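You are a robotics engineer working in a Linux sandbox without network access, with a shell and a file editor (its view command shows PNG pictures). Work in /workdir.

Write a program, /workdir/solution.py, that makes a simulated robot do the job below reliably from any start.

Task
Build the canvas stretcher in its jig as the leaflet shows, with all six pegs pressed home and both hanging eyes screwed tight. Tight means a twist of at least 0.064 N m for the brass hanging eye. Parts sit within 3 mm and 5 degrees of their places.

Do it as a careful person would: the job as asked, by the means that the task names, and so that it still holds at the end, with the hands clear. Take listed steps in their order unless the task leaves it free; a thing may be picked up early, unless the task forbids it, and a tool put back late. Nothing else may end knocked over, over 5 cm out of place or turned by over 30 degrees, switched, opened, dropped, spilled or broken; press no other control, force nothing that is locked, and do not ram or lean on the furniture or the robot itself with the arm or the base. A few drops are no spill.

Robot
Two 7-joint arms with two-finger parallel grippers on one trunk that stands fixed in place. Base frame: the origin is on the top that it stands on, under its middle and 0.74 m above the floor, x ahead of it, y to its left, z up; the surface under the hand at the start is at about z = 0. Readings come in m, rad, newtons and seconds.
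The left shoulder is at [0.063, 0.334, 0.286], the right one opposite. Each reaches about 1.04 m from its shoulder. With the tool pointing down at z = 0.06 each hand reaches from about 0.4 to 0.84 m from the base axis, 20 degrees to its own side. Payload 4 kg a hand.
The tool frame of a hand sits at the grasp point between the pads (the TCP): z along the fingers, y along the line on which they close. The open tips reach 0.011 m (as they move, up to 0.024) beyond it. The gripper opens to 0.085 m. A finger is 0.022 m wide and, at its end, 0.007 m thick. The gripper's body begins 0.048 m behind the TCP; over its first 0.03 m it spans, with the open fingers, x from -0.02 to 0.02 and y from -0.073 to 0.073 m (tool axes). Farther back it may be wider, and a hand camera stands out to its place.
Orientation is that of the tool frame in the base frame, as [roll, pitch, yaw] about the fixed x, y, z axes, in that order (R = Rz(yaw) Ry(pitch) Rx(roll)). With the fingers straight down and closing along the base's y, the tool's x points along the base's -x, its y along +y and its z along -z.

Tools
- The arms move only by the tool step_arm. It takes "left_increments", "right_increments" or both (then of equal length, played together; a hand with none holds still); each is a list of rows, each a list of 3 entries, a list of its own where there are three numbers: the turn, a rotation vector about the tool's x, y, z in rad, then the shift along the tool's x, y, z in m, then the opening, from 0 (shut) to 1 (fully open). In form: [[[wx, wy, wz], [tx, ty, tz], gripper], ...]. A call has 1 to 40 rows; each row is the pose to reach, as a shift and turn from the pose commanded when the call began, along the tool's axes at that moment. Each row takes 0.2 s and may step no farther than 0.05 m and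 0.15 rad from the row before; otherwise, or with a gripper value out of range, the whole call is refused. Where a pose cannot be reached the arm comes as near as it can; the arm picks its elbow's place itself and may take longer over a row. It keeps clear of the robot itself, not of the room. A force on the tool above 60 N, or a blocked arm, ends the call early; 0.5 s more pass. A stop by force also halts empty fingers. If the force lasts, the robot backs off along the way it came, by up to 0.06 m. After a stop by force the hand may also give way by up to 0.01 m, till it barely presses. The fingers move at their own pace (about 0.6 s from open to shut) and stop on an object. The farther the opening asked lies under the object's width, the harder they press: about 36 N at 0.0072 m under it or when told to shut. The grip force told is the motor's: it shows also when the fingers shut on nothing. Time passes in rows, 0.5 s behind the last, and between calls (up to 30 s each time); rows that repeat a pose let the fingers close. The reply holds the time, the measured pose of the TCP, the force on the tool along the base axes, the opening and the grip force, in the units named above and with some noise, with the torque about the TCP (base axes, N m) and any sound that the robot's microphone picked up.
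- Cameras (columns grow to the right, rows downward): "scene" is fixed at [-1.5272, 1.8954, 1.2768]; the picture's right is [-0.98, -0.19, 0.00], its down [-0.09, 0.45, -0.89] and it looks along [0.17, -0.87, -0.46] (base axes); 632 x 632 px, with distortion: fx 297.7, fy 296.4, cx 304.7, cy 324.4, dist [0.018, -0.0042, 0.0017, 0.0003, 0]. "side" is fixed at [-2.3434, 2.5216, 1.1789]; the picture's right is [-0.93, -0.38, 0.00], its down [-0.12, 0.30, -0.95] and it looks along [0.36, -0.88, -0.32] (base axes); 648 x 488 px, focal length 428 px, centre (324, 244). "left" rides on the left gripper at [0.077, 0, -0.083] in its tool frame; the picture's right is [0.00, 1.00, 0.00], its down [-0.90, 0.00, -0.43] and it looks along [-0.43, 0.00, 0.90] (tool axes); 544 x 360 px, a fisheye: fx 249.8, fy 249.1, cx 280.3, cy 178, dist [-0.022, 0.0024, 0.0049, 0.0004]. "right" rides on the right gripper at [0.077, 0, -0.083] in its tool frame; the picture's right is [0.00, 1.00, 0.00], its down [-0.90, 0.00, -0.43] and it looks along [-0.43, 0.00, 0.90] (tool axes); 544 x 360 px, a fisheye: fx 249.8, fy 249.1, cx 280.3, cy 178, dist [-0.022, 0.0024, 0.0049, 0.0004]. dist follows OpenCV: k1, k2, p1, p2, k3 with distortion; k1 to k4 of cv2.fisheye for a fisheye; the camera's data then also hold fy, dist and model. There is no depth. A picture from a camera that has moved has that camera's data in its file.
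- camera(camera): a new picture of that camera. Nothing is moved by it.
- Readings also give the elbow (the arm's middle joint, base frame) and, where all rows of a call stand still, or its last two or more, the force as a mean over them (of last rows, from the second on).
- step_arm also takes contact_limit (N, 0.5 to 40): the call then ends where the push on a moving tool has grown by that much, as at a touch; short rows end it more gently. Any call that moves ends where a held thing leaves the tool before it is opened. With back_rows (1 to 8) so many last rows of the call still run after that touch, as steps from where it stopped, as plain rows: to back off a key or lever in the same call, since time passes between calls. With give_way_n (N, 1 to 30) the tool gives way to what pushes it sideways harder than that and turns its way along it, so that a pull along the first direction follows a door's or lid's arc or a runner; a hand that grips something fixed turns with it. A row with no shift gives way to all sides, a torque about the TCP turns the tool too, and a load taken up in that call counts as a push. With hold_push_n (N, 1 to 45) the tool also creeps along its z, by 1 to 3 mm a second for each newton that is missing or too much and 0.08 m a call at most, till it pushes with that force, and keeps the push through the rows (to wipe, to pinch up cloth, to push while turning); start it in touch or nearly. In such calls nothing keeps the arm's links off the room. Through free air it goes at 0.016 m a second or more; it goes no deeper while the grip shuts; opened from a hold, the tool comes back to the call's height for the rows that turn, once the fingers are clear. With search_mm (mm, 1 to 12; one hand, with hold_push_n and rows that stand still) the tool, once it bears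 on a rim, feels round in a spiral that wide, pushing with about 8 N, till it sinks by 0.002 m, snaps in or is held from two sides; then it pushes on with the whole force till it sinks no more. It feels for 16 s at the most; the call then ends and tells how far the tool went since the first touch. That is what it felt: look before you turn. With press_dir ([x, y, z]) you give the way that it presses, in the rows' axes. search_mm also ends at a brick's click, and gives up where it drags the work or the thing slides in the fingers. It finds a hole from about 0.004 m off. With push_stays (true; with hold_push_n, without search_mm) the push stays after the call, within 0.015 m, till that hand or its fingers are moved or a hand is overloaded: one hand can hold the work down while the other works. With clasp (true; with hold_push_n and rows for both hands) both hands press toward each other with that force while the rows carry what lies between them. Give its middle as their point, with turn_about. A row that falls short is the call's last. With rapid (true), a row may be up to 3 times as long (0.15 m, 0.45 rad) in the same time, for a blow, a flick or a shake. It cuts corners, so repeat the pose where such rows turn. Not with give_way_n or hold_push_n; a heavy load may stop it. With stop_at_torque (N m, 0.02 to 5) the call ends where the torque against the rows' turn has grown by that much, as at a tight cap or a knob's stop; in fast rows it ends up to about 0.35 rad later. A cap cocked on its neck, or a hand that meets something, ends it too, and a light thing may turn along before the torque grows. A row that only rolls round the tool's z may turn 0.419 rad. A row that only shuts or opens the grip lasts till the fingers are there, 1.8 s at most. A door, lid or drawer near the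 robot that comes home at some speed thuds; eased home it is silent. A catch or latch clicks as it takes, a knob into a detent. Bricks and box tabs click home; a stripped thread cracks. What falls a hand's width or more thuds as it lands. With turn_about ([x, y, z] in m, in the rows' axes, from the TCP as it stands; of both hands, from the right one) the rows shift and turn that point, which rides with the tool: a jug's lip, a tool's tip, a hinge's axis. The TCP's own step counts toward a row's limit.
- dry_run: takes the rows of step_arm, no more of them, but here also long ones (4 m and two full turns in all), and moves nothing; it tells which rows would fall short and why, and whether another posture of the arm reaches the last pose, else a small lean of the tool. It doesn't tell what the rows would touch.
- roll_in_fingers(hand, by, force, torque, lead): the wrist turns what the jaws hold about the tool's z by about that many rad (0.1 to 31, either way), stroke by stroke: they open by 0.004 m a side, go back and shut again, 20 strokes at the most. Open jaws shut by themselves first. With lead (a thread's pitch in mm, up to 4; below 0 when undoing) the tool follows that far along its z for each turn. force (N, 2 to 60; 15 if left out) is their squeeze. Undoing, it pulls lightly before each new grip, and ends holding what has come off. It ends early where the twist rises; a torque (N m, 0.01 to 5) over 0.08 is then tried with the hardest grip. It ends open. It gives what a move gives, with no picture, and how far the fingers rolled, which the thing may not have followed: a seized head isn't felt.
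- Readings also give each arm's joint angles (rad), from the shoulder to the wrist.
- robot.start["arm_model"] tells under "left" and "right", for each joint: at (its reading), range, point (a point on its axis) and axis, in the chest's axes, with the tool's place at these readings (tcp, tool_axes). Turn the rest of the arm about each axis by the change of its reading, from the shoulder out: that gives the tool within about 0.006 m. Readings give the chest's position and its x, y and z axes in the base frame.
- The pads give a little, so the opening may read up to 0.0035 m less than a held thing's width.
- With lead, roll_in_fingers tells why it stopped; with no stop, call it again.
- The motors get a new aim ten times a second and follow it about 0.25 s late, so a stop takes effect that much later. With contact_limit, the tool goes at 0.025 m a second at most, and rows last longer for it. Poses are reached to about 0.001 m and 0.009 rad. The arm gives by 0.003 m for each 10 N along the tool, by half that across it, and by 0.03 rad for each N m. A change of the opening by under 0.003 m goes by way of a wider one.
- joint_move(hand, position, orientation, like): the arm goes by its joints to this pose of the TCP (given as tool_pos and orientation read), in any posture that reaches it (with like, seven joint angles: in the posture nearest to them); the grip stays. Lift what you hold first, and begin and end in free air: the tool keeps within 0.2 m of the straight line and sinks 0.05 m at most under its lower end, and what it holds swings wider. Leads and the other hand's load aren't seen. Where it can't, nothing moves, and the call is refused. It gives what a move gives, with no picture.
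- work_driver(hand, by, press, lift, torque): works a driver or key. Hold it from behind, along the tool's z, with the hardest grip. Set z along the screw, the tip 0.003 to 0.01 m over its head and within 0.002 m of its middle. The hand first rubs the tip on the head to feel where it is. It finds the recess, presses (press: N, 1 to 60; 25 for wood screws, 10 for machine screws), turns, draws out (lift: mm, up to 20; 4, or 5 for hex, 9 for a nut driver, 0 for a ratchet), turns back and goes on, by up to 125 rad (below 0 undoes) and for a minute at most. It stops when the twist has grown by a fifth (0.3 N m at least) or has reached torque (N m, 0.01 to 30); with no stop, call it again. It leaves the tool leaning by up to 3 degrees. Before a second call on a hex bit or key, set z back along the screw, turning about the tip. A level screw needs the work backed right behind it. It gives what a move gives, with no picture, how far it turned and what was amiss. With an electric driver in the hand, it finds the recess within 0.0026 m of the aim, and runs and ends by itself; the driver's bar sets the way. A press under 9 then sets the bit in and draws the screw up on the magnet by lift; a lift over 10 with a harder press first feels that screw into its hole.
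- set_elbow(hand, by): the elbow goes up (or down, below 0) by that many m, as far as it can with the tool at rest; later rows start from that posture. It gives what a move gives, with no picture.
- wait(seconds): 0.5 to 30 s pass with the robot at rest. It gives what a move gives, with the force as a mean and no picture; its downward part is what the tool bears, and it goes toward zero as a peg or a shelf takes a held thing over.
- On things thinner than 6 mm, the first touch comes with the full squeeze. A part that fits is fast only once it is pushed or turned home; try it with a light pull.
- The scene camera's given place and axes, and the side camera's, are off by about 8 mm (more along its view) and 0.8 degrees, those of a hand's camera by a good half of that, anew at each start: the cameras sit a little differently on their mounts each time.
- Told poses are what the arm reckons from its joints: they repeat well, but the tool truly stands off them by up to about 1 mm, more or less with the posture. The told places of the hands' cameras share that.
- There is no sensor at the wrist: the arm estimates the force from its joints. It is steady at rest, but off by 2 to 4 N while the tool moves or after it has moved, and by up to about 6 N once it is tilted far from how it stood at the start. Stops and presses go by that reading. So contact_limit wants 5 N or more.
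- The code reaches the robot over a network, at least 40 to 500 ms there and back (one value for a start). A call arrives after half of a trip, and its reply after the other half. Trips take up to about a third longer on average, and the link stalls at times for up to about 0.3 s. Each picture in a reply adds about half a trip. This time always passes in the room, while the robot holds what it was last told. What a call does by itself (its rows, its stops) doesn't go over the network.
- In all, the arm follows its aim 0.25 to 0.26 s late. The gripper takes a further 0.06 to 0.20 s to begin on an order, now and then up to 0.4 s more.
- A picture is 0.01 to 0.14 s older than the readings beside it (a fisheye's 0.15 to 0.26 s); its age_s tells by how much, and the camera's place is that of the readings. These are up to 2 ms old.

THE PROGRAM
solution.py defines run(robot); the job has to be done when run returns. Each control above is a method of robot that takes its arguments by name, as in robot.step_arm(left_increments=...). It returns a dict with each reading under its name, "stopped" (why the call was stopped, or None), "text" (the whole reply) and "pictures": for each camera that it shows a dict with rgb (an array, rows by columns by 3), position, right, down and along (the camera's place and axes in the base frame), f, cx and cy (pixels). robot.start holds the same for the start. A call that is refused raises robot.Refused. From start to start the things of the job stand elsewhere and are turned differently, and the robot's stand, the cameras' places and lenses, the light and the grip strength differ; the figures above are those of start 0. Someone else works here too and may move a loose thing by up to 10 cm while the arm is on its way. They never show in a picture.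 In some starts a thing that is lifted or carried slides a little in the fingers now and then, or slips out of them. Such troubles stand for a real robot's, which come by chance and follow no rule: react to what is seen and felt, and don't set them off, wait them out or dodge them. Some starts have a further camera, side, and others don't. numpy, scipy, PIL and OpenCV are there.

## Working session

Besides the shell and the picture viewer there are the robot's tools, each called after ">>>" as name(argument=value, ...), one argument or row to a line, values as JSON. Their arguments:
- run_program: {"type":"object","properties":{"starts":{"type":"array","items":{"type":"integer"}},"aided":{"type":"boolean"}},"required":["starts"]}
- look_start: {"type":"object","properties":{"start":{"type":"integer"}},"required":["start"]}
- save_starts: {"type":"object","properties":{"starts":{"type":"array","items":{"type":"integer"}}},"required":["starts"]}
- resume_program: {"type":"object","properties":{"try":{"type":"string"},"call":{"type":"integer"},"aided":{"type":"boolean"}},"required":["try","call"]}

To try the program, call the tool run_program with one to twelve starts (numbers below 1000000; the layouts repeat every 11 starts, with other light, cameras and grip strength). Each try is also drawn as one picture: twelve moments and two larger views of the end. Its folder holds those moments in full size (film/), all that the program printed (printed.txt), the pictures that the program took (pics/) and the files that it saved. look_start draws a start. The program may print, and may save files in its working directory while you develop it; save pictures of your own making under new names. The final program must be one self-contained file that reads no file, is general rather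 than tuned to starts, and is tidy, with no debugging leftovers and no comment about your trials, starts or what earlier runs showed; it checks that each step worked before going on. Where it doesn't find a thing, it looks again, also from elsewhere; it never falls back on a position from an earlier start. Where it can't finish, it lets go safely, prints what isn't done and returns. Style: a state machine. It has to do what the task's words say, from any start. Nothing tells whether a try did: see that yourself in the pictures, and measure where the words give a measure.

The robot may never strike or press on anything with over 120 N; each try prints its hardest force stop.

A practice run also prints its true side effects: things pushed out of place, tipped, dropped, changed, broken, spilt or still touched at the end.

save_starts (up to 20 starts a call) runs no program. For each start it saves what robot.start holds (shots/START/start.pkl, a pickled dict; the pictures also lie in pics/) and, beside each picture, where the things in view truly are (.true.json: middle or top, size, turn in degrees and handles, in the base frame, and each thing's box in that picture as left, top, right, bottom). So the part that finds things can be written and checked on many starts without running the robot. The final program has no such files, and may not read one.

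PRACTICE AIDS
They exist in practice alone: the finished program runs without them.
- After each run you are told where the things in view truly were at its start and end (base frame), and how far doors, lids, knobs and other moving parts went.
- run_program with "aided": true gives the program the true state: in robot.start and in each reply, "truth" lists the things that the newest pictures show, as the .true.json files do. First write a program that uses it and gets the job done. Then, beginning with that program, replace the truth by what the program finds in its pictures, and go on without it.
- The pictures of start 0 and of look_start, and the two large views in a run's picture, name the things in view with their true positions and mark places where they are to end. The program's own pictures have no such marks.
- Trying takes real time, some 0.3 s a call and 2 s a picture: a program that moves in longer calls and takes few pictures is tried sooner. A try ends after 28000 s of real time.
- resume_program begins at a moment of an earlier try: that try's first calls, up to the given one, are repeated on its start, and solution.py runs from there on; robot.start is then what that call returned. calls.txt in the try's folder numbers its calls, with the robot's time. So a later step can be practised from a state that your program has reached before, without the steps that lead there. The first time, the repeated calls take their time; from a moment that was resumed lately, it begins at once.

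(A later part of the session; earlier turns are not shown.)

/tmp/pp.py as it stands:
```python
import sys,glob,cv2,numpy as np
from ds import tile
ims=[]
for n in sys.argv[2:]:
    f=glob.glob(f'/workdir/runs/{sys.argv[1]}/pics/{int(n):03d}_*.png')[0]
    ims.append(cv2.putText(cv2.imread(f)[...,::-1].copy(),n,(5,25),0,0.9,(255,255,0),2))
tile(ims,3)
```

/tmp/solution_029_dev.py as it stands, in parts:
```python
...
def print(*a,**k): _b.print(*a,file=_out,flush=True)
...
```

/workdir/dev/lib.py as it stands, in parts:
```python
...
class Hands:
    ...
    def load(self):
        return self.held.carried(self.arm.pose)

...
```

View /tmp/m.png

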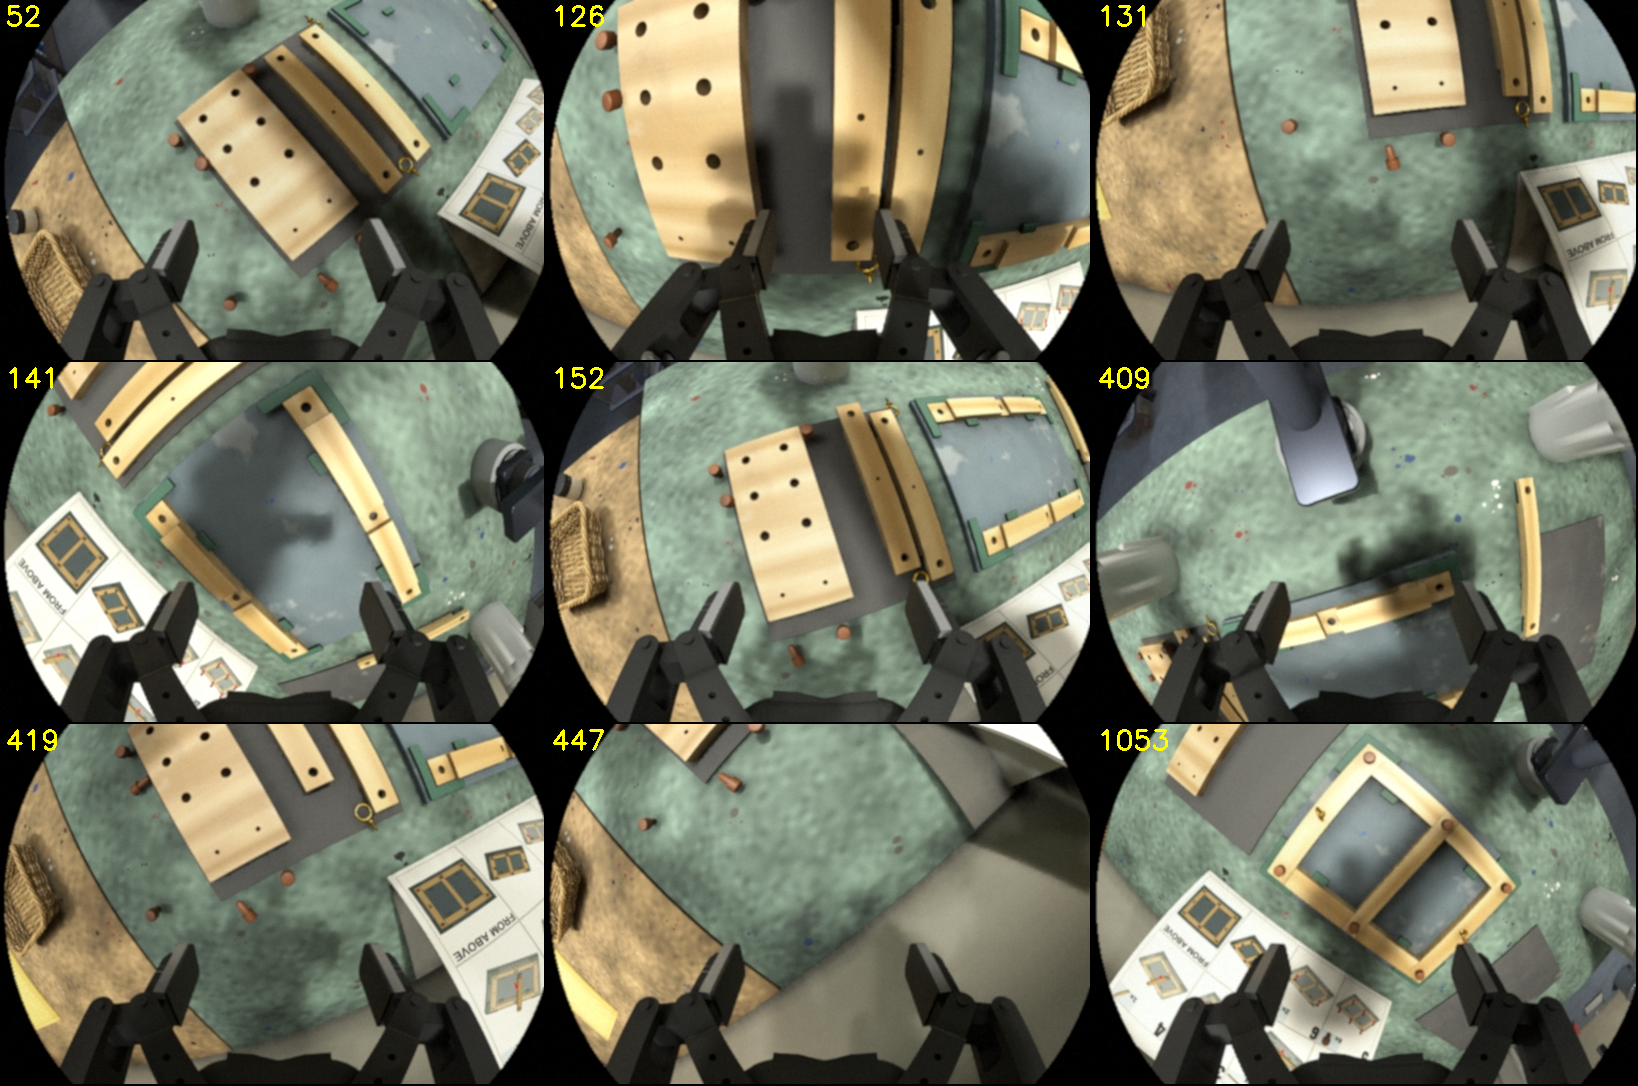

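>>> run_program(
  starts=[100,101,102,103,104,105,106,107,108,109,110,111],
)

```text
start 100: the program ran to its end; ended at 1421 s after 668 calls; force stops 0; side effects: none; picture: runs/032_start100/film.png
truly, at the start (base frame, m): long stretcher bar middle [0.319, 0.349, 0.015], turned 25.0 degrees; long stretcher bar middle [0.339, 0.252, 0.015], turned 6.0 degrees; narrow cross brace middle [0.221, 0.17, 0.015], turned -172.0 degrees; short stretcher bar middle [0.353, -0.288, 0.015], turned 0.0 degrees; short stretcher bar middle [0.353, -0.35, 0.015], turned 0.0 degrees; wooden peg middle [0.459, -0.608, 0.014], turned -57.0 degrees; wooden peg middle [0.374, -0.395, 0.024], turned 110.0 degrees; wooden peg middle [0.362, -0.571, 0.014], turned -78.0 degrees; wooden peg middle [0.17, -0.558, 0.014], turned -53.0 degrees; wooden peg middle [0.183, -0.392, 0.014], turned 118.0 degrees; wooden peg middle [0.49, -0.453, 0.014], turned -103.0 degrees; brass hanging eye middle [0.483, -0.513, 0.008], turned 117.0 degrees; brass hanging eye middle [0.489, -0.282, 0.006], turned 119.0 degrees; stretcher jig middle [0.353, -0.06, 0.013], turned -90.0 degrees; peg board middle [0.353, -0.385, 0.013], turned -90.0 degrees; stretcher leaflet middle [0.648, -0.032, 0.133], turned -91.0 degrees
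truly, at the end (base frame, m): long stretcher bar middle [0.451, -0.06, 0.026], turned -90.0 degrees; long stretcher bar middle [0.255, -0.059, 0.026], turned -90.0 degrees; narrow cross brace middle [0.353, -0.06, 0.026], turned 180.0 degrees; short stretcher bar middle [0.354, 0.077, 0.026], turned 180.0 degrees; short stretcher bar middle [0.352, -0.196, 0.026], turned 0.0 degrees; wooden peg middle [0.255, -0.059, 0.033], turned 108.0 degrees; wooden peg middle [0.451, -0.196, 0.033], turned 134.0 degrees; wooden peg middle [0.254, -0.196, 0.033], turned 125.0 degrees; wooden peg middle [0.255, 0.077, 0.033], turned -54.0 degrees; wooden peg middle [0.452, 0.077, 0.033], turned -79.0 degrees; wooden peg middle [0.451, -0.06, 0.033], turned -64.0 degrees; brass hanging eye middle [0.354, 0.077, 0.041], turned -178.0 degrees; brass hanging eye middle [0.352, -0.196, 0.041], turned -178.0 degrees; stretcher jig middle [0.353, -0.06, 0.013], turned -90.0 degrees; stretcher leaflet middle [0.648, -0.032, 0.133], turned -91.0 degrees; bar board middle [0.339, 0.252, 0.003], turned -84.0 degrees
truly, parts that move: white picture box inner wall turns from 90 (shut) to 0 (open) degrees: 0 at the start, 0 to 0 on the way, 0 at the end; white picture box right side turns from 90 (shut) to 0 (open) degrees: 0 at the start, 0 to 0 on the way, 0 at the end; white picture box front wall turns from 90 (shut) to 0 (open) degrees: -0 at the start, -0 to -0 on the way, -0 at the end
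pick: the fingers missed the short bar
pick: the fingers missed the peg
The stretcher is built: bars seated, six pegs pressed home, both eyes tight.

start 101: the program ran to its end; ended at 1227 s after 626 calls; force stops 0; side effects: none; picture: runs/032_start101/film.png
truly, at the start (base frame, m): long stretcher bar middle [0.4, 0.398, 0.009], turned 1.0 degrees; long stretcher bar middle [0.348, 0.234, 0.015], turned 2.0 degrees; narrow cross brace middle [0.386, 0.192, 0.015], turned -179.0 degrees; short stretcher bar middle [0.353, -0.288, 0.015], turned 0.0 degrees; short stretcher bar middle [0.353, -0.35, 0.015], turned 0.0 degrees; wooden peg middle [0.377, -0.528, 0.007], turned 160.0 degrees; wooden peg middle [0.477, -0.394, 0.02], turned -73.0 degrees; wooden peg middle [0.179, -0.215, 0.014], turned -106.0 degrees; wooden peg middle [0.15, -0.317, 0.014], turned -95.0 degrees; wooden peg middle [0.414, -0.577, 0.014], turned 127.0 degrees; wooden peg middle [0.521, -0.47, 0.014], turned -74.0 degrees; brass hanging eye middle [0.308, -0.475, 0.028], turned 102.0 degrees; brass hanging eye middle [0.482, -0.251, 0.005], turned 110.0 degrees; stretcher jig middle [0.353, -0.06, 0.013], turned -90.0 degrees; peg board middle [0.353, -0.385, 0.013], turned -90.0 degrees; stretcher leaflet middle [0.648, -0.069, 0.133], turned -91.0 degrees
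truly, at the end (base frame, m): long stretcher bar middle [0.452, -0.06, 0.026], turned -90.0 degrees; long stretcher bar middle [0.255, -0.06, 0.026], turned -90.0 degrees; narrow cross brace middle [0.353, -0.06, 0.026], turned 180.0 degrees; short stretcher bar middle [0.354, -0.196, 0.026], turned 0.0 degrees; short stretcher bar middle [0.353, 0.076, 0.026], turned 180.0 degrees; wooden peg middle [0.452, -0.197, 0.033], turned -53.0 degrees; wooden peg middle [0.254, 0.077, 0.033], turned 26.0 degrees; wooden peg middle [0.452, -0.06, 0.033], turned -86.0 degrees; wooden peg middle [0.255, -0.06, 0.033], turned -55.0 degrees; wooden peg middle [0.255, -0.196, 0.033], turned 67.0 degrees; wooden peg middle [0.452, 0.076, 0.033], turned -54.0 degrees; brass hanging eye middle [0.353, 0.076, 0.041], turned -139.0 degrees; brass hanging eye middle [0.354, -0.196, 0.041], turned -176.0 degrees; stretcher jig middle [0.353, -0.06, 0.013], turned -90.0 degrees; stretcher leaflet middle [0.648, -0.069, 0.133], turned -91.0 degrees; bar board middle [0.348, 0.234, 0.003], turned -88.0 degrees
truly, parts that move: white picture box inner wall turns from 90 (shut) to 0 (open) degrees: 0 at the start, 0 to 0 on the way, 0 at the end
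examine: the peg is not where it was seen
The stretcher is built: bars seated, six pegs pressed home, both eyes tight.

start 102: the program ran to its end; ended at 2341 s after 1297 calls; force stops 0; side effects: none; picture: runs/032_start102/film.png
truly, at the start (base frame, m): long stretcher bar middle [0.4, 0.423, 0.012], turned -17.0 degrees; long stretcher bar middle [0.428, 0.274, 0.015], turned 2.0 degrees; narrow cross brace middle [0.43, 0.21, 0.015], turned 2.0 degrees; short stretcher bar middle [0.353, -0.288, 0.015], turned 0.0 degrees; short stretcher bar middle [0.33, -0.353, 0.015], turned -173.0 degrees; wooden peg middle [0.624, -0.383, 0.014], turned -143.0 degrees; wooden peg middle [0.568, -0.436, 0.014], turned 114.0 degrees; wooden peg middle [0.335, -0.597, 0.014], turned -145.0 degrees; wooden peg middle [0.466, -0.456, 0.02], turned -63.0 degrees; wooden peg middle [0.518, -0.153, 0.014], turned 75.0 degrees; wooden peg middle [0.467, -0.36, 0.02], turned 7.0 degrees; brass hanging eye middle [0.216, -0.478, 0.005], turned -167.0 degrees; brass hanging eye middle [0.489, -0.496, 0.006], turned -95.0 degrees; peg board middle [0.353, -0.385, 0.013], turned -90.0 degrees; stretcher jig middle [0.353, -0.06, 0.013], turned -90.0 degrees; stretcher leaflet middle [0.643, -0.06, 0.133], turned -90.0 degrees
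truly, at the end (base frame, m): long stretcher bar middle [0.452, -0.07, 0.026], turned -91.0 degrees; long stretcher bar middle [0.255, -0.066, 0.026], turned -91.0 degrees; narrow cross brace middle [0.354, -0.068, 0.026], turned -1.0 degrees; short stretcher bar middle [0.357, 0.068, 0.026], turned -1.0 degrees; short stretcher bar middle [0.351, -0.205, 0.026], turned 178.0 degrees; wooden peg middle [0.253, -0.202, 0.033], turned -37.0 degrees; wooden peg middle [0.255, -0.066, 0.033], turned -166.0 degrees; wooden peg middle [0.45, -0.207, 0.033], turned -98.0 degrees; wooden peg middle [0.455, 0.066, 0.033], turned 15.0 degrees; wooden peg middle [0.452, -0.07, 0.033], turned 94.0 degrees; wooden peg middle [0.258, 0.071, 0.033], turned 49.0 degrees; brass hanging eye middle [0.351, -0.205, 0.041], turned -79.0 degrees; brass hanging eye middle [0.357, 0.068, 0.041], turned 62.0 degrees; stretcher jig middle [0.354, -0.068, 0.013], turned -91.0 degrees; stretcher leaflet middle [0.643, -0.06, 0.133], turned -90.0 degrees; bar board middle [0.428, 0.274, 0.003], turned -88.0 degrees
truly, parts that move: white picture box inner wall turns from 90 (shut) to 0 (open) degrees: 0 at the start, 0 to 0 on the way, 0 at the end
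lay_bar: stopped (left hand): the held thing left the tool; the commanded pose is now the measured one
lay_bar: the long bar does not sink into its seat
set_down: the long bar has slipped out of the fingers
insert: stopped (right hand): the held thing left the tool; the commanded pose is now the measured one
pick: the fingers missed the eye
pick: the fingers missed the eye
drag: no hand gets there
The stretcher is built: bars seated, six pegs pressed home, both eyes tight.

start 103: the program ran to its end; ended at 1718 s after 913 calls; force stops 0; side effects: none; picture: runs/032_start103/film.png
truly, at the start (base frame, m): long stretcher bar middle [0.43, 0.322, 0.015], turned 175.0 degrees; long stretcher bar middle [0.36, 0.237, 0.015], turned 0.0 degrees; narrow cross brace middle [0.36, 0.173, 0.015], turned 0.0 degrees; short stretcher bar middle [0.353, -0.288, 0.015], turned 0.0 degrees; short stretcher bar middle [0.353, -0.35, 0.015], turned 0.0 degrees; wooden peg middle [0.616, -0.341, 0.014], turned -134.0 degrees; wooden peg middle [0.373, -0.565, 0.014], turned -95.0 degrees; wooden peg middle [0.165, -0.318, 0.014], turned 144.0 degrees; wooden peg middle [0.253, -0.518, 0.014], turned -116.0 degrees; wooden peg middle [0.418, -0.565, 0.014], turned 9.0 degrees; wooden peg middle [0.325, -0.389, 0.02], turned -25.0 degrees; brass hanging eye middle [0.519, -0.472, 0.004], turned -91.0 degrees; brass hanging eye middle [0.453, -0.518, 0.006], turned -75.0 degrees; stretcher jig middle [0.353, -0.06, 0.013], turned -90.0 degrees; peg board middle [0.353, -0.385, 0.013], turned -90.0 degrees; stretcher leaflet middle [0.645, -0.09, 0.133], turned -90.0 degrees
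truly, at the end (base frame, m): long stretcher bar middle [0.254, -0.06, 0.026], turned 90.0 degrees; long stretcher bar middle [0.451, -0.06, 0.026], turned -90.0 degrees; narrow cross brace middle [0.353, -0.06, 0.026], turned 0.0 degrees; short stretcher bar middle [0.353, -0.196, 0.026], turned 0.0 degrees; short stretcher bar middle [0.352, 0.076, 0.026], turned 180.0 degrees; wooden peg middle [0.451, -0.06, 0.033], turned -158.0 degrees; wooden peg middle [0.451, -0.197, 0.033], turned 62.0 degrees; wooden peg middle [0.254, -0.06, 0.033], turned -142.0 degrees; wooden peg middle [0.254, 0.077, 0.033], turned -55.0 degrees; wooden peg middle [0.254, -0.196, 0.033], turned 143.0 degrees; wooden peg middle [0.451, 0.076, 0.033], turned -37.0 degrees; brass hanging eye middle [0.352, 0.076, 0.041], turned 0.0 degrees; brass hanging eye middle [0.353, -0.196, 0.041], turned 79.0 degrees; stretcher jig middle [0.353, -0.06, 0.013], turned -90.0 degrees; stretcher leaflet middle [0.645, -0.09, 0.133], turned -90.0 degrees; bar board middle [0.36, 0.237, 0.003], turned -90.0 degrees
lay_bar: stopped (left hand): the held thing left the tool; the commanded pose is now the measured one
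insert: stopped (right hand): the held thing left the tool; the commanded pose is now the measured one
pick: the fingers missed the eye
plan: no hand gets at the eye
pick: the eye did not come up
The stretcher is built: bars seated, six pegs pressed home, both eyes tight.

start 104: the program ran to its end; ended at 2136 s after 1011 calls; force stops 0; side effects: none; picture: runs/032_start104/film.png
truly, at the start (base frame, m): long stretcher bar middle [0.36, 0.42, 0.014], turned -32.0 degrees; long stretcher bar middle [0.362, 0.301, 0.015], turned -6.0 degrees; narrow cross brace middle [0.225, 0.216, 0.015], turned -8.0 degrees; short stretcher bar middle [0.303, -0.288, 0.015], turned 0.0 degrees; short stretcher bar middle [0.303, -0.35, 0.015], turned 0.0 degrees; wooden peg middle [0.204, -0.519, 0.014], turned -60.0 degrees; wooden peg middle [0.254, -0.507, 0.023], turned -75.0 degrees; wooden peg middle [0.456, -0.488, 0.008], turned -82.0 degrees; wooden peg middle [0.44, -0.423, 0.014], turned 80.0 degrees; wooden peg middle [0.4, -0.594, 0.014], turned 100.0 degrees; wooden peg middle [0.195, -0.392, 0.02], turned -60.0 degrees; brass hanging eye middle [0.174, -0.262, 0.008], turned -93.0 degrees; brass hanging eye middle [0.421, -0.311, 0.01], turned -77.0 degrees; stretcher jig middle [0.303, -0.06, 0.013], turned -90.0 degrees; stretcher leaflet middle [0.595, -0.104, 0.133], turned -90.0 degrees; peg board middle [0.303, -0.385, 0.013], turned -90.0 degrees
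truly, at the end (base frame, m): long stretcher bar middle [0.401, -0.06, 0.026], turned -90.0 degrees; long stretcher bar middle [0.204, -0.059, 0.026], turned 90.0 degrees; narrow cross brace middle [0.303, -0.06, 0.026], turned 180.0 degrees; short stretcher bar middle [0.303, 0.076, 0.026], turned 180.0 degrees; short stretcher bar middle [0.303, -0.196, 0.026], turned 180.0 degrees; wooden peg middle [0.401, 0.076, 0.033], turned 64.0 degrees; wooden peg middle [0.401, -0.06, 0.033], turned 132.0 degrees; wooden peg middle [0.401, -0.197, 0.033], turned 60.0 degrees; wooden peg middle [0.204, -0.196, 0.033], turned 138.0 degrees; wooden peg middle [0.204, -0.059, 0.033], turned -100.0 degrees; wooden peg middle [0.204, 0.077, 0.033], turned 46.0 degrees; brass hanging eye middle [0.303, -0.196, 0.041], turned -139.0 degrees; brass hanging eye middle [0.303, 0.076, 0.041], turned -159.0 degrees; stretcher jig middle [0.303, -0.06, 0.013], turned -90.0 degrees; bar board middle [0.362, 0.301, 0.003], turned -96.0 degrees; stretcher leaflet middle [0.595, -0.104, 0.133], turned -90.0 degrees
truly, parts that move: white picture box front wall turns from 90 (shut) to 0 (open) degrees: -0 at the start, -0 to -0 on the way, -0 at the end; white picture box right side turns from 90 (shut) to 0 (open) degrees: 0 at the start, 0 to 0 on the way, 0 at the end
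lay_bar: the short bar does not sink into its seat
right_eye: the eye was lost or caught at the brace
The stretcher is built: bars seated, six pegs pressed home, both eyes tight.

start 105: the program ran to its end; ended at 1396 s after 701 calls; force stops 0; side effects: none; picture: runs/032_start105/film.png
truly, at the start (base frame, m): long stretcher bar middle [0.328, 0.403, 0.012], turned -23.0 degrees; long stretcher bar middle [0.315, 0.242, 0.015], turned -3.0 degrees; narrow cross brace middle [0.312, 0.178, 0.015], turned -3.0 degrees; short stretcher bar middle [0.353, -0.288, 0.015], turned 0.0 degrees; short stretcher bar middle [0.353, -0.35, 0.015], turned 0.0 degrees; wooden peg middle [0.521, -0.343, 0.014], turned -137.0 degrees; wooden peg middle [0.433, -0.546, 0.014], turned 92.0 degrees; wooden peg middle [0.174, -0.211, 0.014], turned -35.0 degrees; wooden peg middle [0.274, -0.536, 0.014], turned -38.0 degrees; wooden peg middle [0.516, -0.301, 0.014], turned 132.0 degrees; wooden peg middle [0.328, -0.537, 0.008], turned -177.0 degrees; brass hanging eye middle [0.221, -0.507, 0.009], turned -12.0 degrees; brass hanging eye middle [0.517, -0.142, 0.004], turned 159.0 degrees; stretcher jig middle [0.353, -0.06, 0.013], turned -90.0 degrees; peg board middle [0.353, -0.385, 0.013], turned -90.0 degrees; stretcher leaflet middle [0.65, -0.087, 0.133], turned -90.0 degrees
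truly, at the end (base frame, m): long stretcher bar middle [0.451, -0.06, 0.026], turned -90.0 degrees; long stretcher bar middle [0.254, -0.06, 0.026], turned -90.0 degrees; narrow cross brace middle [0.353, -0.06, 0.026], turned 0.0 degrees; short stretcher bar middle [0.353, 0.076, 0.026], turned 180.0 degrees; short stretcher bar middle [0.352, -0.196, 0.026], turned 0.0 degrees; wooden peg middle [0.452, 0.076, 0.033], turned -37.0 degrees; wooden peg middle [0.451, -0.197, 0.033], turned -34.0 degrees; wooden peg middle [0.254, -0.06, 0.033], turned -17.0 degrees; wooden peg middle [0.254, -0.196, 0.033], turned -111.0 degrees; wooden peg middle [0.254, 0.077, 0.033], turned 129.0 degrees; wooden peg middle [0.451, -0.06, 0.033], turned 72.0 degrees; brass hanging eye middle [0.352, -0.196, 0.041], turned -161.0 degrees; brass hanging eye middle [0.353, 0.076, 0.041], turned -160.0 degrees; stretcher jig middle [0.353, -0.06, 0.013], turned -90.0 degrees; stretcher leaflet middle [0.65, -0.087, 0.133], turned -90.0 degrees; bar board middle [0.315, 0.242, 0.003], turned -93.0 degrees
truly, parts that move: white picture box inner wall turns from 90 (shut) to 0 (open) degrees: 0 at the start, 0 to 0 on the way, 0 at the end; white picture box front wall turns from 90 (shut) to 0 (open) degrees: -0 at the start, -0 to -0 on the way, -0 at the end
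examine: the peg is not where it was seen
pick: the fingers missed the eye
The stretcher is built: bars seated, six pegs pressed home, both eyes tight.

start 106: the program ran to its end; ended at 1297 s after 626 calls; force stops 0; side effects: none; picture: runs/032_start106/film.png
truly, at the start (base frame, m): long stretcher bar middle [0.367, 0.319, 0.015], turned -7.0 degrees; long stretcher bar middle [0.359, 0.256, 0.015], turned -7.0 degrees; narrow cross brace middle [0.351, 0.192, 0.015], turned -7.0 degrees; short stretcher bar middle [0.353, -0.288, 0.015], turned 0.0 degrees; short stretcher bar middle [0.34, -0.345, 0.015], turned 0.0 degrees; wooden peg middle [0.15, -0.324, 0.014], turned -129.0 degrees; wooden peg middle [0.351, -0.55, 0.014], turned -3.0 degrees; wooden peg middle [0.164, -0.224, 0.014], turned 175.0 degrees; wooden peg middle [0.151, -0.414, 0.008], turned -74.0 degrees; wooden peg middle [0.648, -0.333, 0.014], turned -170.0 degrees; wooden peg middle [0.4, -0.586, 0.014], turned 91.0 degrees; brass hanging eye middle [0.457, -0.392, 0.01], turned 79.0 degrees; brass hanging eye middle [0.236, -0.542, 0.004], turned -135.0 degrees; stretcher jig middle [0.353, -0.06, 0.013], turned -90.0 degrees; peg board middle [0.353, -0.385, 0.013], turned -90.0 degrees; stretcher leaflet middle [0.643, -0.06, 0.133], turned -90.0 degrees
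truly, at the end (base frame, m): long stretcher bar middle [0.452, -0.06, 0.026], turned -90.0 degrees; long stretcher bar middle [0.255, -0.06, 0.026], turned -90.0 degrees; narrow cross brace middle [0.353, -0.06, 0.026], turned 0.0 degrees; short stretcher bar middle [0.353, 0.077, 0.026], turned 180.0 degrees; short stretcher bar middle [0.354, -0.197, 0.026], turned 0.0 degrees; wooden peg middle [0.255, -0.196, 0.033], turned -161.0 degrees; wooden peg middle [0.254, 0.077, 0.033], turned 157.0 degrees; wooden peg middle [0.255, -0.06, 0.033], turned -145.0 degrees; wooden peg middle [0.452, -0.197, 0.033], turned 39.0 degrees; wooden peg middle [0.452, -0.06, 0.033], turned -89.0 degrees; wooden peg middle [0.451, 0.076, 0.033], turned 112.0 degrees; brass hanging eye middle [0.353, 0.077, 0.041], turned 180.0 degrees; brass hanging eye middle [0.354, -0.197, 0.041], turned 179.0 degrees; stretcher jig middle [0.353, -0.06, 0.013], turned -90.0 degrees; stretcher leaflet middle [0.643, -0.06, 0.133], turned -90.0 degrees; bar board middle [0.359, 0.256, 0.003], turned -97.0 degrees
truly, parts that move: white picture box inner wall turns from 90 (shut) to 0 (open) degrees: 0 at the start, 0 to 0 on the way, 0 at the end; white picture box right side turns from 90 (shut) to 0 (open) degrees: 0 at the start, 0 to 0 on the way, 0 at the end; white picture box front wall turns from 90 (shut) to 0 (open) degrees: -0 at the start, -0 to -0 on the way, -0 at the end; white picture box lid turns from 90 (shut) to 0 (open) degrees: 0 at the start, 0 to 0 on the way, 0 at the end; white picture box back wall turns from 90 (shut) to 0 (open) degrees: -0 at the start, -0 to -0 on the way, -0 at the end
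pick: the peg is no longer where it was
The stretcher is built: bars seated, six pegs pressed home, both eyes tight.

start 107: the program ran to its end; ended at 1614 s after 851 calls; force stops 0; side effects: none; picture: runs/032_start107/film.png
truly, at the start (base frame, m): long stretcher bar middle [0.361, 0.314, 0.015], turned 9.0 degrees; long stretcher bar middle [0.309, 0.234, 0.015], turned -3.0 degrees; narrow cross brace middle [0.306, 0.17, 0.015], turned -3.0 degrees; short stretcher bar middle [0.303, -0.288, 0.015], turned 0.0 degrees; short stretcher bar middle [0.303, -0.35, 0.015], turned 0.0 degrees; wooden peg middle [0.458, -0.311, 0.014], turned -60.0 degrees; wooden peg middle [0.297, -0.39, 0.02], turned 173.0 degrees; wooden peg middle [0.359, -0.548, 0.014], turned 25.0 degrees; wooden peg middle [0.541, -0.439, 0.014], turned -114.0 degrees; wooden peg middle [0.166, -0.409, 0.01], turned -99.0 degrees; wooden peg middle [0.493, -0.381, 0.014], turned 82.0 degrees; brass hanging eye middle [0.123, -0.465, 0.004], turned 163.0 degrees; brass hanging eye middle [0.136, -0.336, 0.004], turned -175.0 degrees; stretcher jig middle [0.303, -0.06, 0.013], turned -90.0 degrees; stretcher leaflet middle [0.598, -0.108, 0.133], turned -89.0 degrees; peg board middle [0.303, -0.385, 0.013], turned -90.0 degrees
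truly, at the end (base frame, m): long stretcher bar middle [0.402, -0.06, 0.026], turned -90.0 degrees; long stretcher bar middle [0.205, -0.06, 0.026], turned -90.0 degrees; narrow cross brace middle [0.303, -0.06, 0.026], turned 180.0 degrees; short stretcher bar middle [0.304, -0.197, 0.026], turned 0.0 degrees; short stretcher bar middle [0.303, 0.076, 0.026], turned 0.0 degrees; wooden peg middle [0.402, -0.06, 0.033], turned 20.0 degrees; wooden peg middle [0.204, 0.077, 0.033], turned -148.0 degrees; wooden peg middle [0.402, -0.197, 0.033], turned 84.0 degrees; wooden peg middle [0.205, -0.06, 0.033], turned -16.0 degrees; wooden peg middle [0.205, -0.196, 0.033], turned 42.0 degrees; wooden peg middle [0.401, 0.076, 0.033], turned 79.0 degrees; brass hanging eye middle [0.303, 0.076, 0.041], turned 19.0 degrees; brass hanging eye middle [0.304, -0.197, 0.041], turned -40.0 degrees; stretcher jig middle [0.303, -0.06, 0.013], turned -90.0 degrees; stretcher leaflet middle [0.598, -0.108, 0.133], turned -89.0 degrees; bar board middle [0.309, 0.234, 0.003], turned -93.0 degrees
truly, parts that move: white picture box inner wall turns from 90 (shut) to 0 (open) degrees: 0 at the start, 0 to 0 on the way, 0 at the end; white picture box front wall turns from 90 (shut) to 0 (open) degrees: -0 at the start, -0 to -0 on the way, -0 at the end
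pick: the short bar is no longer where it was
pick: something is in the way at the short bar
pick: something is in the way at the short bar
insert: the right arm cannot get there
The stretcher is built: bars seated, six pegs pressed home, both eyes tight.

start 108: the program ran to its end; ended at 1680 s after 798 calls; force stops 0; side effects: none; picture: runs/032_start108/film.png
truly, at the start (base frame, m): long stretcher bar middle [0.313, 0.403, 0.013], turned 46.0 degrees; long stretcher bar middle [0.353, 0.25, 0.015], turned 4.0 degrees; narrow cross brace middle [0.293, 0.182, 0.015], turned -174.0 degrees; short stretcher bar middle [0.353, -0.288, 0.015], turned 0.0 degrees; short stretcher bar middle [0.353, -0.35, 0.015], turned 0.0 degrees; wooden peg middle [0.215, -0.369, 0.014], turned 47.0 degrees; wooden peg middle [0.242, -0.547, 0.014], turned 20.0 degrees; wooden peg middle [0.567, -0.354, 0.014], turned 30.0 degrees; wooden peg middle [0.302, -0.575, 0.014], turned -116.0 degrees; wooden peg middle [0.181, -0.439, 0.014], turned 40.0 degrees; wooden peg middle [0.643, -0.376, 0.014], turned -4.0 degrees; brass hanging eye middle [0.202, -0.316, 0.004], turned -104.0 degrees; brass hanging eye middle [0.31, -0.518, 0.005], turned 77.0 degrees; stretcher jig middle [0.353, -0.06, 0.013], turned -90.0 degrees; peg board middle [0.353, -0.385, 0.013], turned -90.0 degrees; stretcher leaflet middle [0.649, -0.038, 0.133], turned -91.0 degrees
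truly, at the end (base frame, m): long stretcher bar middle [0.452, -0.061, 0.026], turned -90.0 degrees; long stretcher bar middle [0.254, -0.06, 0.026], turned -90.0 degrees; narrow cross brace middle [0.353, -0.06, 0.026], turned 180.0 degrees; short stretcher bar middle [0.353, -0.197, 0.026], turned 0.0 degrees; short stretcher bar middle [0.353, 0.076, 0.026], turned 180.0 degrees; wooden peg middle [0.255, -0.196, 0.033], turned 48.0 degrees; wooden peg middle [0.452, -0.197, 0.033], turned 9.0 degrees; wooden peg middle [0.452, -0.061, 0.033], turned 50.0 degrees; wooden peg middle [0.254, -0.06, 0.033], turned 28.0 degrees; wooden peg middle [0.254, 0.077, 0.033], turned 169.0 degrees; wooden peg middle [0.452, 0.076, 0.033], turned -5.0 degrees; brass hanging eye middle [0.353, -0.197, 0.041], turned -98.0 degrees; brass hanging eye middle [0.353, 0.076, 0.041], turned -157.0 degrees; stretcher jig middle [0.353, -0.06, 0.013], turned -90.0 degrees; stretcher leaflet middle [0.649, -0.038, 0.133], turned -91.0 degrees; bar board middle [0.353, 0.25, 0.003], turned -86.0 degrees
truly, parts that move: white picture box inner wall turns from 90 (shut) to 0 (open) degrees: 0 at the start, 0 to 0 on the way, 0 at the end; white picture box front wall turns from 90 (shut) to 0 (open) degrees: -0 at the start, -0 to -0 on the way, -0 at the end
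insert: stopped (right hand): the held thing left the tool; the commanded pose is now the measured one
pick: joint_move was refused: it found no way there; nothing moved
pick: joint_move was refused: it found no way there; nothing moved
drag: no hand gets there
pick: joint_move was refused: it found no way there; nothing moved
The stretcher is built: bars seated, six pegs pressed home, both eyes tight.

start 109: the program ran to its end; ended at 1392 s after 700 calls; force stops 0; side effects: none; picture: runs/032_start109/film.png
truly, at the start (base frame, m): long stretcher bar middle [0.347, 0.41, 0.014], turned -22.0 degrees; long stretcher bar middle [0.375, 0.289, 0.015], turned 1.0 degrees; narrow cross brace middle [0.471, 0.245, 0.015], turned -2.0 degrees; short stretcher bar middle [0.319, -0.278, 0.015], turned 2.0 degrees; short stretcher bar middle [0.321, -0.34, 0.015], turned 2.0 degrees; wooden peg middle [0.076, -0.24, 0.014], turned 25.0 degrees; wooden peg middle [0.43, -0.391, 0.023], turned -41.0 degrees; wooden peg middle [0.284, -0.519, 0.008], turned 169.0 degrees; wooden peg middle [0.536, -0.406, 0.014], turned 33.0 degrees; wooden peg middle [0.391, -0.557, 0.014], turned 32.0 degrees; wooden peg middle [0.147, -0.288, 0.014], turned 126.0 degrees; brass hanging eye middle [0.176, -0.46, 0.004], turned -95.0 degrees; brass hanging eye middle [0.205, -0.556, 0.004], turned 142.0 degrees; stretcher jig middle [0.303, -0.06, 0.013], turned -90.0 degrees; peg board middle [0.322, -0.375, 0.013], turned -88.0 degrees; stretcher leaflet middle [0.602, -0.05, 0.133], turned -90.0 degrees
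truly, at the end (base frame, m): long stretcher bar middle [0.402, -0.06, 0.026], turned -90.0 degrees; long stretcher bar middle [0.205, -0.06, 0.026], turned -90.0 degrees; narrow cross brace middle [0.303, -0.06, 0.026], turned 0.0 degrees; short stretcher bar middle [0.304, -0.196, 0.026], turned 0.0 degrees; short stretcher bar middle [0.302, 0.077, 0.026], turned 180.0 degrees; wooden peg middle [0.402, -0.197, 0.033], turned -74.0 degrees; wooden peg middle [0.402, -0.06, 0.033], turned 38.0 degrees; wooden peg middle [0.205, -0.196, 0.033], turned 36.0 degrees; wooden peg middle [0.401, 0.076, 0.033], turned 14.0 degrees; wooden peg middle [0.204, 0.077, 0.033], turned 53.0 degrees; wooden peg middle [0.205, -0.06, 0.033], turned 167.0 degrees; brass hanging eye middle [0.302, 0.077, 0.041], turned 179.0 degrees; brass hanging eye middle [0.304, -0.196, 0.041], turned 161.0 degrees; stretcher jig middle [0.303, -0.06, 0.013], turned -90.0 degrees; bar board middle [0.375, 0.289, 0.003], turned -89.0 degrees; stretcher leaflet middle [0.602, -0.05, 0.133], turned -90.0 degrees
truly, parts that move: white picture box inner wall turns from 90 (shut) to 0 (open) degrees: 0 at the start, 0 to 0 on the way, 0 at the end; white picture box right side turns from 90 (shut) to 0 (open) degrees: 0 at the start, 0 to 0 on the way, 0 at the end; white picture box front wall turns from 90 (shut) to 0 (open) degrees: -0 at the start, -0 to -0 on the way, -0 at the end
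examine: the peg is not where it was seen
choose: no peg is to be seen
The stretcher is built: bars seated, six pegs pressed home, both eyes tight.

start 110: the program ran to its end; ended at 1201 s after 593 calls; force stops 0; side effects: none; picture: runs/032_start110/film.png
truly, at the start (base frame, m): long stretcher bar middle [0.3, 0.3, 0.015], turned 1.0 degrees; long stretcher bar middle [0.496, 0.398, 0.009], turned 171.0 degrees; narrow cross brace middle [0.303, 0.172, 0.015], turned 1.0 degrees; short stretcher bar middle [0.303, -0.288, 0.015], turned 0.0 degrees; short stretcher bar middle [0.303, -0.35, 0.015], turned 0.0 degrees; wooden peg middle [0.09, -0.511, 0.014], turned 125.0 degrees; wooden peg middle [0.3, -0.52, 0.014], turned -136.0 degrees; wooden peg middle [0.539, -0.311, 0.014], turned 165.0 degrees; wooden peg middle [0.439, -0.48, 0.014], turned -91.0 degrees; wooden peg middle [0.478, -0.482, 0.008], turned 97.0 degrees; wooden peg middle [0.48, -0.545, 0.014], turned -2.0 degrees; brass hanging eye middle [0.477, -0.406, 0.004], turned 168.0 degrees; brass hanging eye middle [0.157, -0.25, 0.004], turned -17.0 degrees; stretcher leaflet middle [0.593, -0.06, 0.133], turned -90.0 degrees; peg board middle [0.303, -0.385, 0.013], turned -90.0 degrees; stretcher jig middle [0.303, -0.06, 0.013], turned -90.0 degrees
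truly, at the end (base frame, m): long stretcher bar middle [0.205, -0.06, 0.026], turned 90.0 degrees; long stretcher bar middle [0.401, -0.06, 0.026], turned 90.0 degrees; narrow cross brace middle [0.303, -0.06, 0.026], turned 0.0 degrees; short stretcher bar middle [0.303, 0.076, 0.026], turned 180.0 degrees; short stretcher bar middle [0.303, -0.196, 0.026], turned 0.0 degrees; wooden peg middle [0.205, 0.077, 0.033], turned -140.0 degrees; wooden peg middle [0.401, -0.197, 0.033], turned 24.0 degrees; wooden peg middle [0.205, -0.06, 0.033], turned -96.0 degrees; wooden peg middle [0.401, -0.06, 0.033], turned -52.0 degrees; wooden peg middle [0.204, -0.196, 0.033], turned -10.0 degrees; wooden peg middle [0.402, 0.076, 0.033], turned -2.0 degrees; brass hanging eye middle [0.303, 0.076, 0.041], turned -158.0 degrees; brass hanging eye middle [0.303, -0.196, 0.041], turned 142.0 degrees; stretcher jig middle [0.303, -0.06, 0.013], turned -90.0 degrees; stretcher leaflet middle [0.593, -0.06, 0.133], turned -90.0 degrees; bar board middle [0.302, 0.236, 0.003], turned -89.0 degrees
The stretcher is built: bars seated, six pegs pressed home, both eyes tight.

start 111: the program ran to its end; ended at 1749 s after 876 calls; force stops 0; side effects: none; picture: runs/032_start111/film.png
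truly, at the start (base frame, m): long stretcher bar middle [0.319, 0.349, 0.015], turned 25.0 degrees; long stretcher bar middle [0.339, 0.252, 0.015], turned 6.0 degrees; narrow cross brace middle [0.221, 0.17, 0.015], turned -172.0 degrees; short stretcher bar middle [0.353, -0.288, 0.015], turned 0.0 degrees; short stretcher bar middle [0.353, -0.35, 0.015], turned 0.0 degrees; wooden peg middle [0.459, -0.608, 0.014], turned -57.0 degrees; wooden peg middle [0.374, -0.395, 0.024], turned 110.0 degrees; wooden peg middle [0.362, -0.571, 0.014], turned -78.0 degrees; wooden peg middle [0.17, -0.558, 0.014], turned -53.0 degrees; wooden peg middle [0.183, -0.392, 0.014], turned 118.0 degrees; wooden peg middle [0.49, -0.453, 0.014], turned -103.0 degrees; brass hanging eye middle [0.483, -0.513, 0.008], turned 117.0 degrees; brass hanging eye middle [0.489, -0.282, 0.006], turned 119.0 degrees; stretcher jig middle [0.353, -0.06, 0.013], turned -90.0 degrees; peg board middle [0.353, -0.385, 0.013], turned -90.0 degrees; stretcher leaflet middle [0.648, -0.032, 0.133], turned -91.0 degrees
truly, at the end (base frame, m): long stretcher bar middle [0.452, -0.06, 0.026], turned -90.0 degrees; long stretcher bar middle [0.255, -0.059, 0.026], turned -90.0 degrees; narrow cross brace middle [0.353, -0.06, 0.026], turned 180.0 degrees; short stretcher bar middle [0.354, 0.077, 0.026], turned 180.0 degrees; short stretcher bar middle [0.354, -0.196, 0.026], turned 180.0 degrees; wooden peg middle [0.255, -0.059, 0.033], turned -38.0 degrees; wooden peg middle [0.452, -0.06, 0.033], turned 102.0 degrees; wooden peg middle [0.255, 0.077, 0.033], turned 84.0 degrees; wooden peg middle [0.452, -0.197, 0.033], turned 92.0 degrees; wooden peg middle [0.452, 0.076, 0.033], turned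 159.0 degrees; wooden peg middle [0.255, -0.196, 0.033], turned -74.0 degrees; brass hanging eye middle [0.354, 0.077, 0.041], turned -178.0 degrees; brass hanging eye middle [0.354, -0.196, 0.041], turned 161.0 degrees; stretcher jig middle [0.353, -0.06, 0.013], turned -90.0 degrees; stretcher leaflet middle [0.648, -0.032, 0.133], turned -91.0 degrees; bar board middle [0.339, 0.252, 0.003], turned -84.0 degrees
truly, parts that move: white picture box inner wall turns from 90 (shut) to 0 (open) degrees: 0 at the start, 0 to 0 on the way, 0 at the end; white picture box right side turns from 90 (shut) to 0 (open) degrees: 0 at the start, 0 to 0 on the way, 0 at the end; white picture box front wall turns from 90 (shut) to 0 (open) degrees: -0 at the start, -0 to -0 on the way, -0 at the end; white picture box left front ear turns from 90 (shut) to 0 (open) degrees: 0 at the start, 0 to 0 on the way, 0 at the end; white picture box left side turns from 90 (shut) to 0 (open) degrees: 0 at the start, 0 to 0 on the way, 0 at the end
lay_bar: stopped (right hand): the held thing left the tool; the commanded pose is now the measured one
pick: the fingers missed the peg
insert: stopped (right hand): the held thing left the tool; the commanded pose is now the measured one
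insert: stopped (right hand): the held thing left the tool; the commanded pose is now the measured one
The stretcher is built: bars seated, six pegs pressed home, both eyes tight.
```

View /workdir/runs/032_start102/film.png

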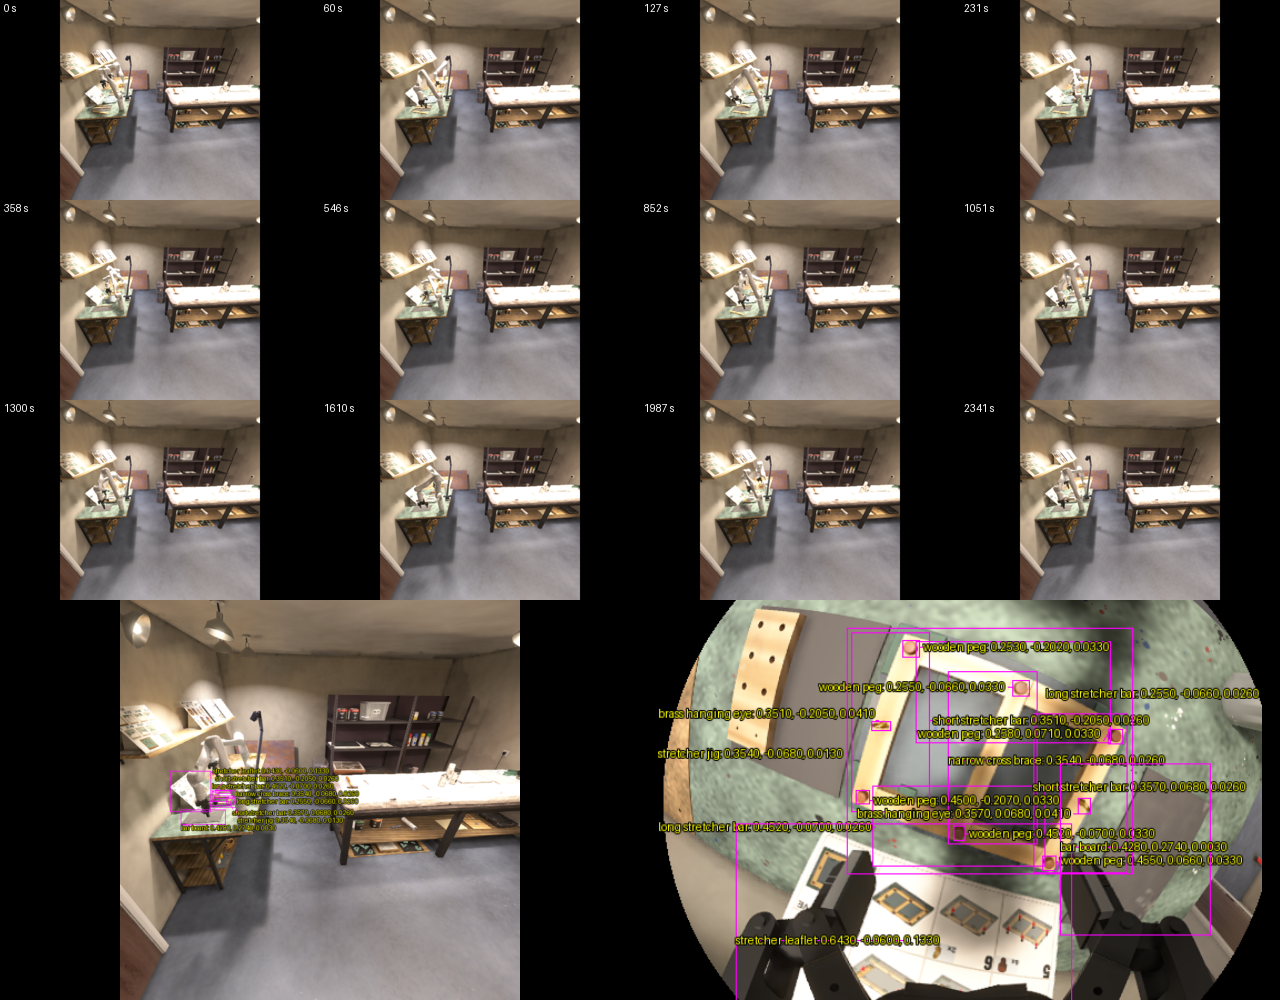

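```bash
cd /workdir; cat > /tmp/seq.py <<'E'
import sys,glob,json
run=sys.argv[1]; lo,hi=int(sys.argv[2]),int(sys.argv[3])
fs=sorted(glob.glob(f'/workdir/runs/{run}/pics/*.png'),key=lambda p:int(p.split('/')[-1].split('_')[0]))
out=[]
for f in fs:
    n=int(f.split('/')[-1].split('_')[0])
    if lo<=n<=hi:
        j=json.load(open(f[:-4]+'.json')); p=j['position']
        out.append('%d%s(%.2f,%.2f,%.2f)'%(n,f.split('_')[-1][0],*p))
print(' '.join(out))
E
python3 /tmp/seq.py 032_start102 50 520
```

```text
52r(0.34,-0.47,0.30) 58l(0.38,0.27,0.17) 73l(0.31,-0.04,0.29) 77l(0.41,0.30,0.30) 81l(0.42,0.47,0.27) 84l(0.34,0.41,0.26) 88l(0.26,0.03,0.30) 91l(0.30,0.26,0.30) 96r(0.35,-0.49,0.27) 99r(0.53,-0.45,0.29) 103r(0.42,-0.32,0.28) 106r(0.30,-0.22,0.27) 110r(0.31,-0.38,0.24) 113r(0.18,-0.41,0.30) 117r(0.31,-0.47,0.30) 123l(0.37,0.23,0.19) 133l(0.32,-0.01,0.21) 152l(0.38,-0.06,0.25) 156l(0.35,0.44,0.16) 167l(0.38,-0.01,0.21) 204l(0.38,-0.01,0.21) 253l(0.38,-0.02,0.22) 348l(0.38,-0.03,0.22) 472l(0.18,-0.05,0.27) 475l(0.38,0.28,0.30) 478l(0.37,0.44,0.27) 481l(0.28,0.26,0.30) 484l(0.29,0.05,0.29) 488l(0.30,0.22,0.30) 491l(0.46,0.30,0.26) 494l(0.54,0.38,0.26) 497l(0.42,-0.04,0.28) 501l(0.23,-0.02,0.23) 506r(0.30,-0.39,0.26) 509r(0.47,-0.37,0.28) 512r(0.39,-0.28,0.29) 515r(0.36,-0.20,0.29) 518r(0.28,-0.46,0.24)
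```

```bash
cd /workdir && dev/py /tmp/pp.py 032_start102 73 88 123 133 152 156 167 253 348 472 484 497; python3 /tmp/seq.py 032_start102 520 720
```

```text
522r(0.22,-0.46,0.30) 525r(0.34,-0.44,0.30) 528r(0.17,-0.50,0.28) 531r(0.68,-0.46,0.29) 534r(0.62,-0.41,0.25) 538r(0.13,-0.03,0.30) 550l(0.28,0.03,0.28) 553l(0.37,0.21,0.29) 556l(0.29,0.49,0.27) 559l(0.23,0.28,0.30) 562l(0.28,0.09,0.30) 566l(0.31,0.24,0.30) 569l(0.44,0.39,0.27) 572l(0.48,0.30,0.25) 575l(0.45,0.00,0.29) 578l(0.24,-0.10,0.27) 583r(0.34,-0.52,0.27) 587r(0.53,-0.41,0.29) 590r(0.39,-0.29,0.28) 593r(0.30,-0.16,0.28) 596r(0.29,-0.38,0.28) 599r(0.19,-0.38,0.29) 602r(0.38,-0.45,0.30) 605r(0.28,-0.47,0.25) 608r(0.66,-0.54,0.30) 612r(0.55,-0.45,0.27) 616r(0.11,-0.04,0.30) 622l(0.41,0.45,0.16) 633l(0.38,-0.02,0.21) 649l(0.58,-0.07,0.25) 655r(0.30,-0.29,0.17) 665r(0.31,-0.03,0.21) 674r(0.36,0.20,0.25) 678r(0.43,-0.34,0.17) 687r(0.46,-0.11,0.21) 702r(0.36,-0.07,0.25) 707l(0.48,0.21,0.17) 716l(0.40,-0.07,0.21)
```

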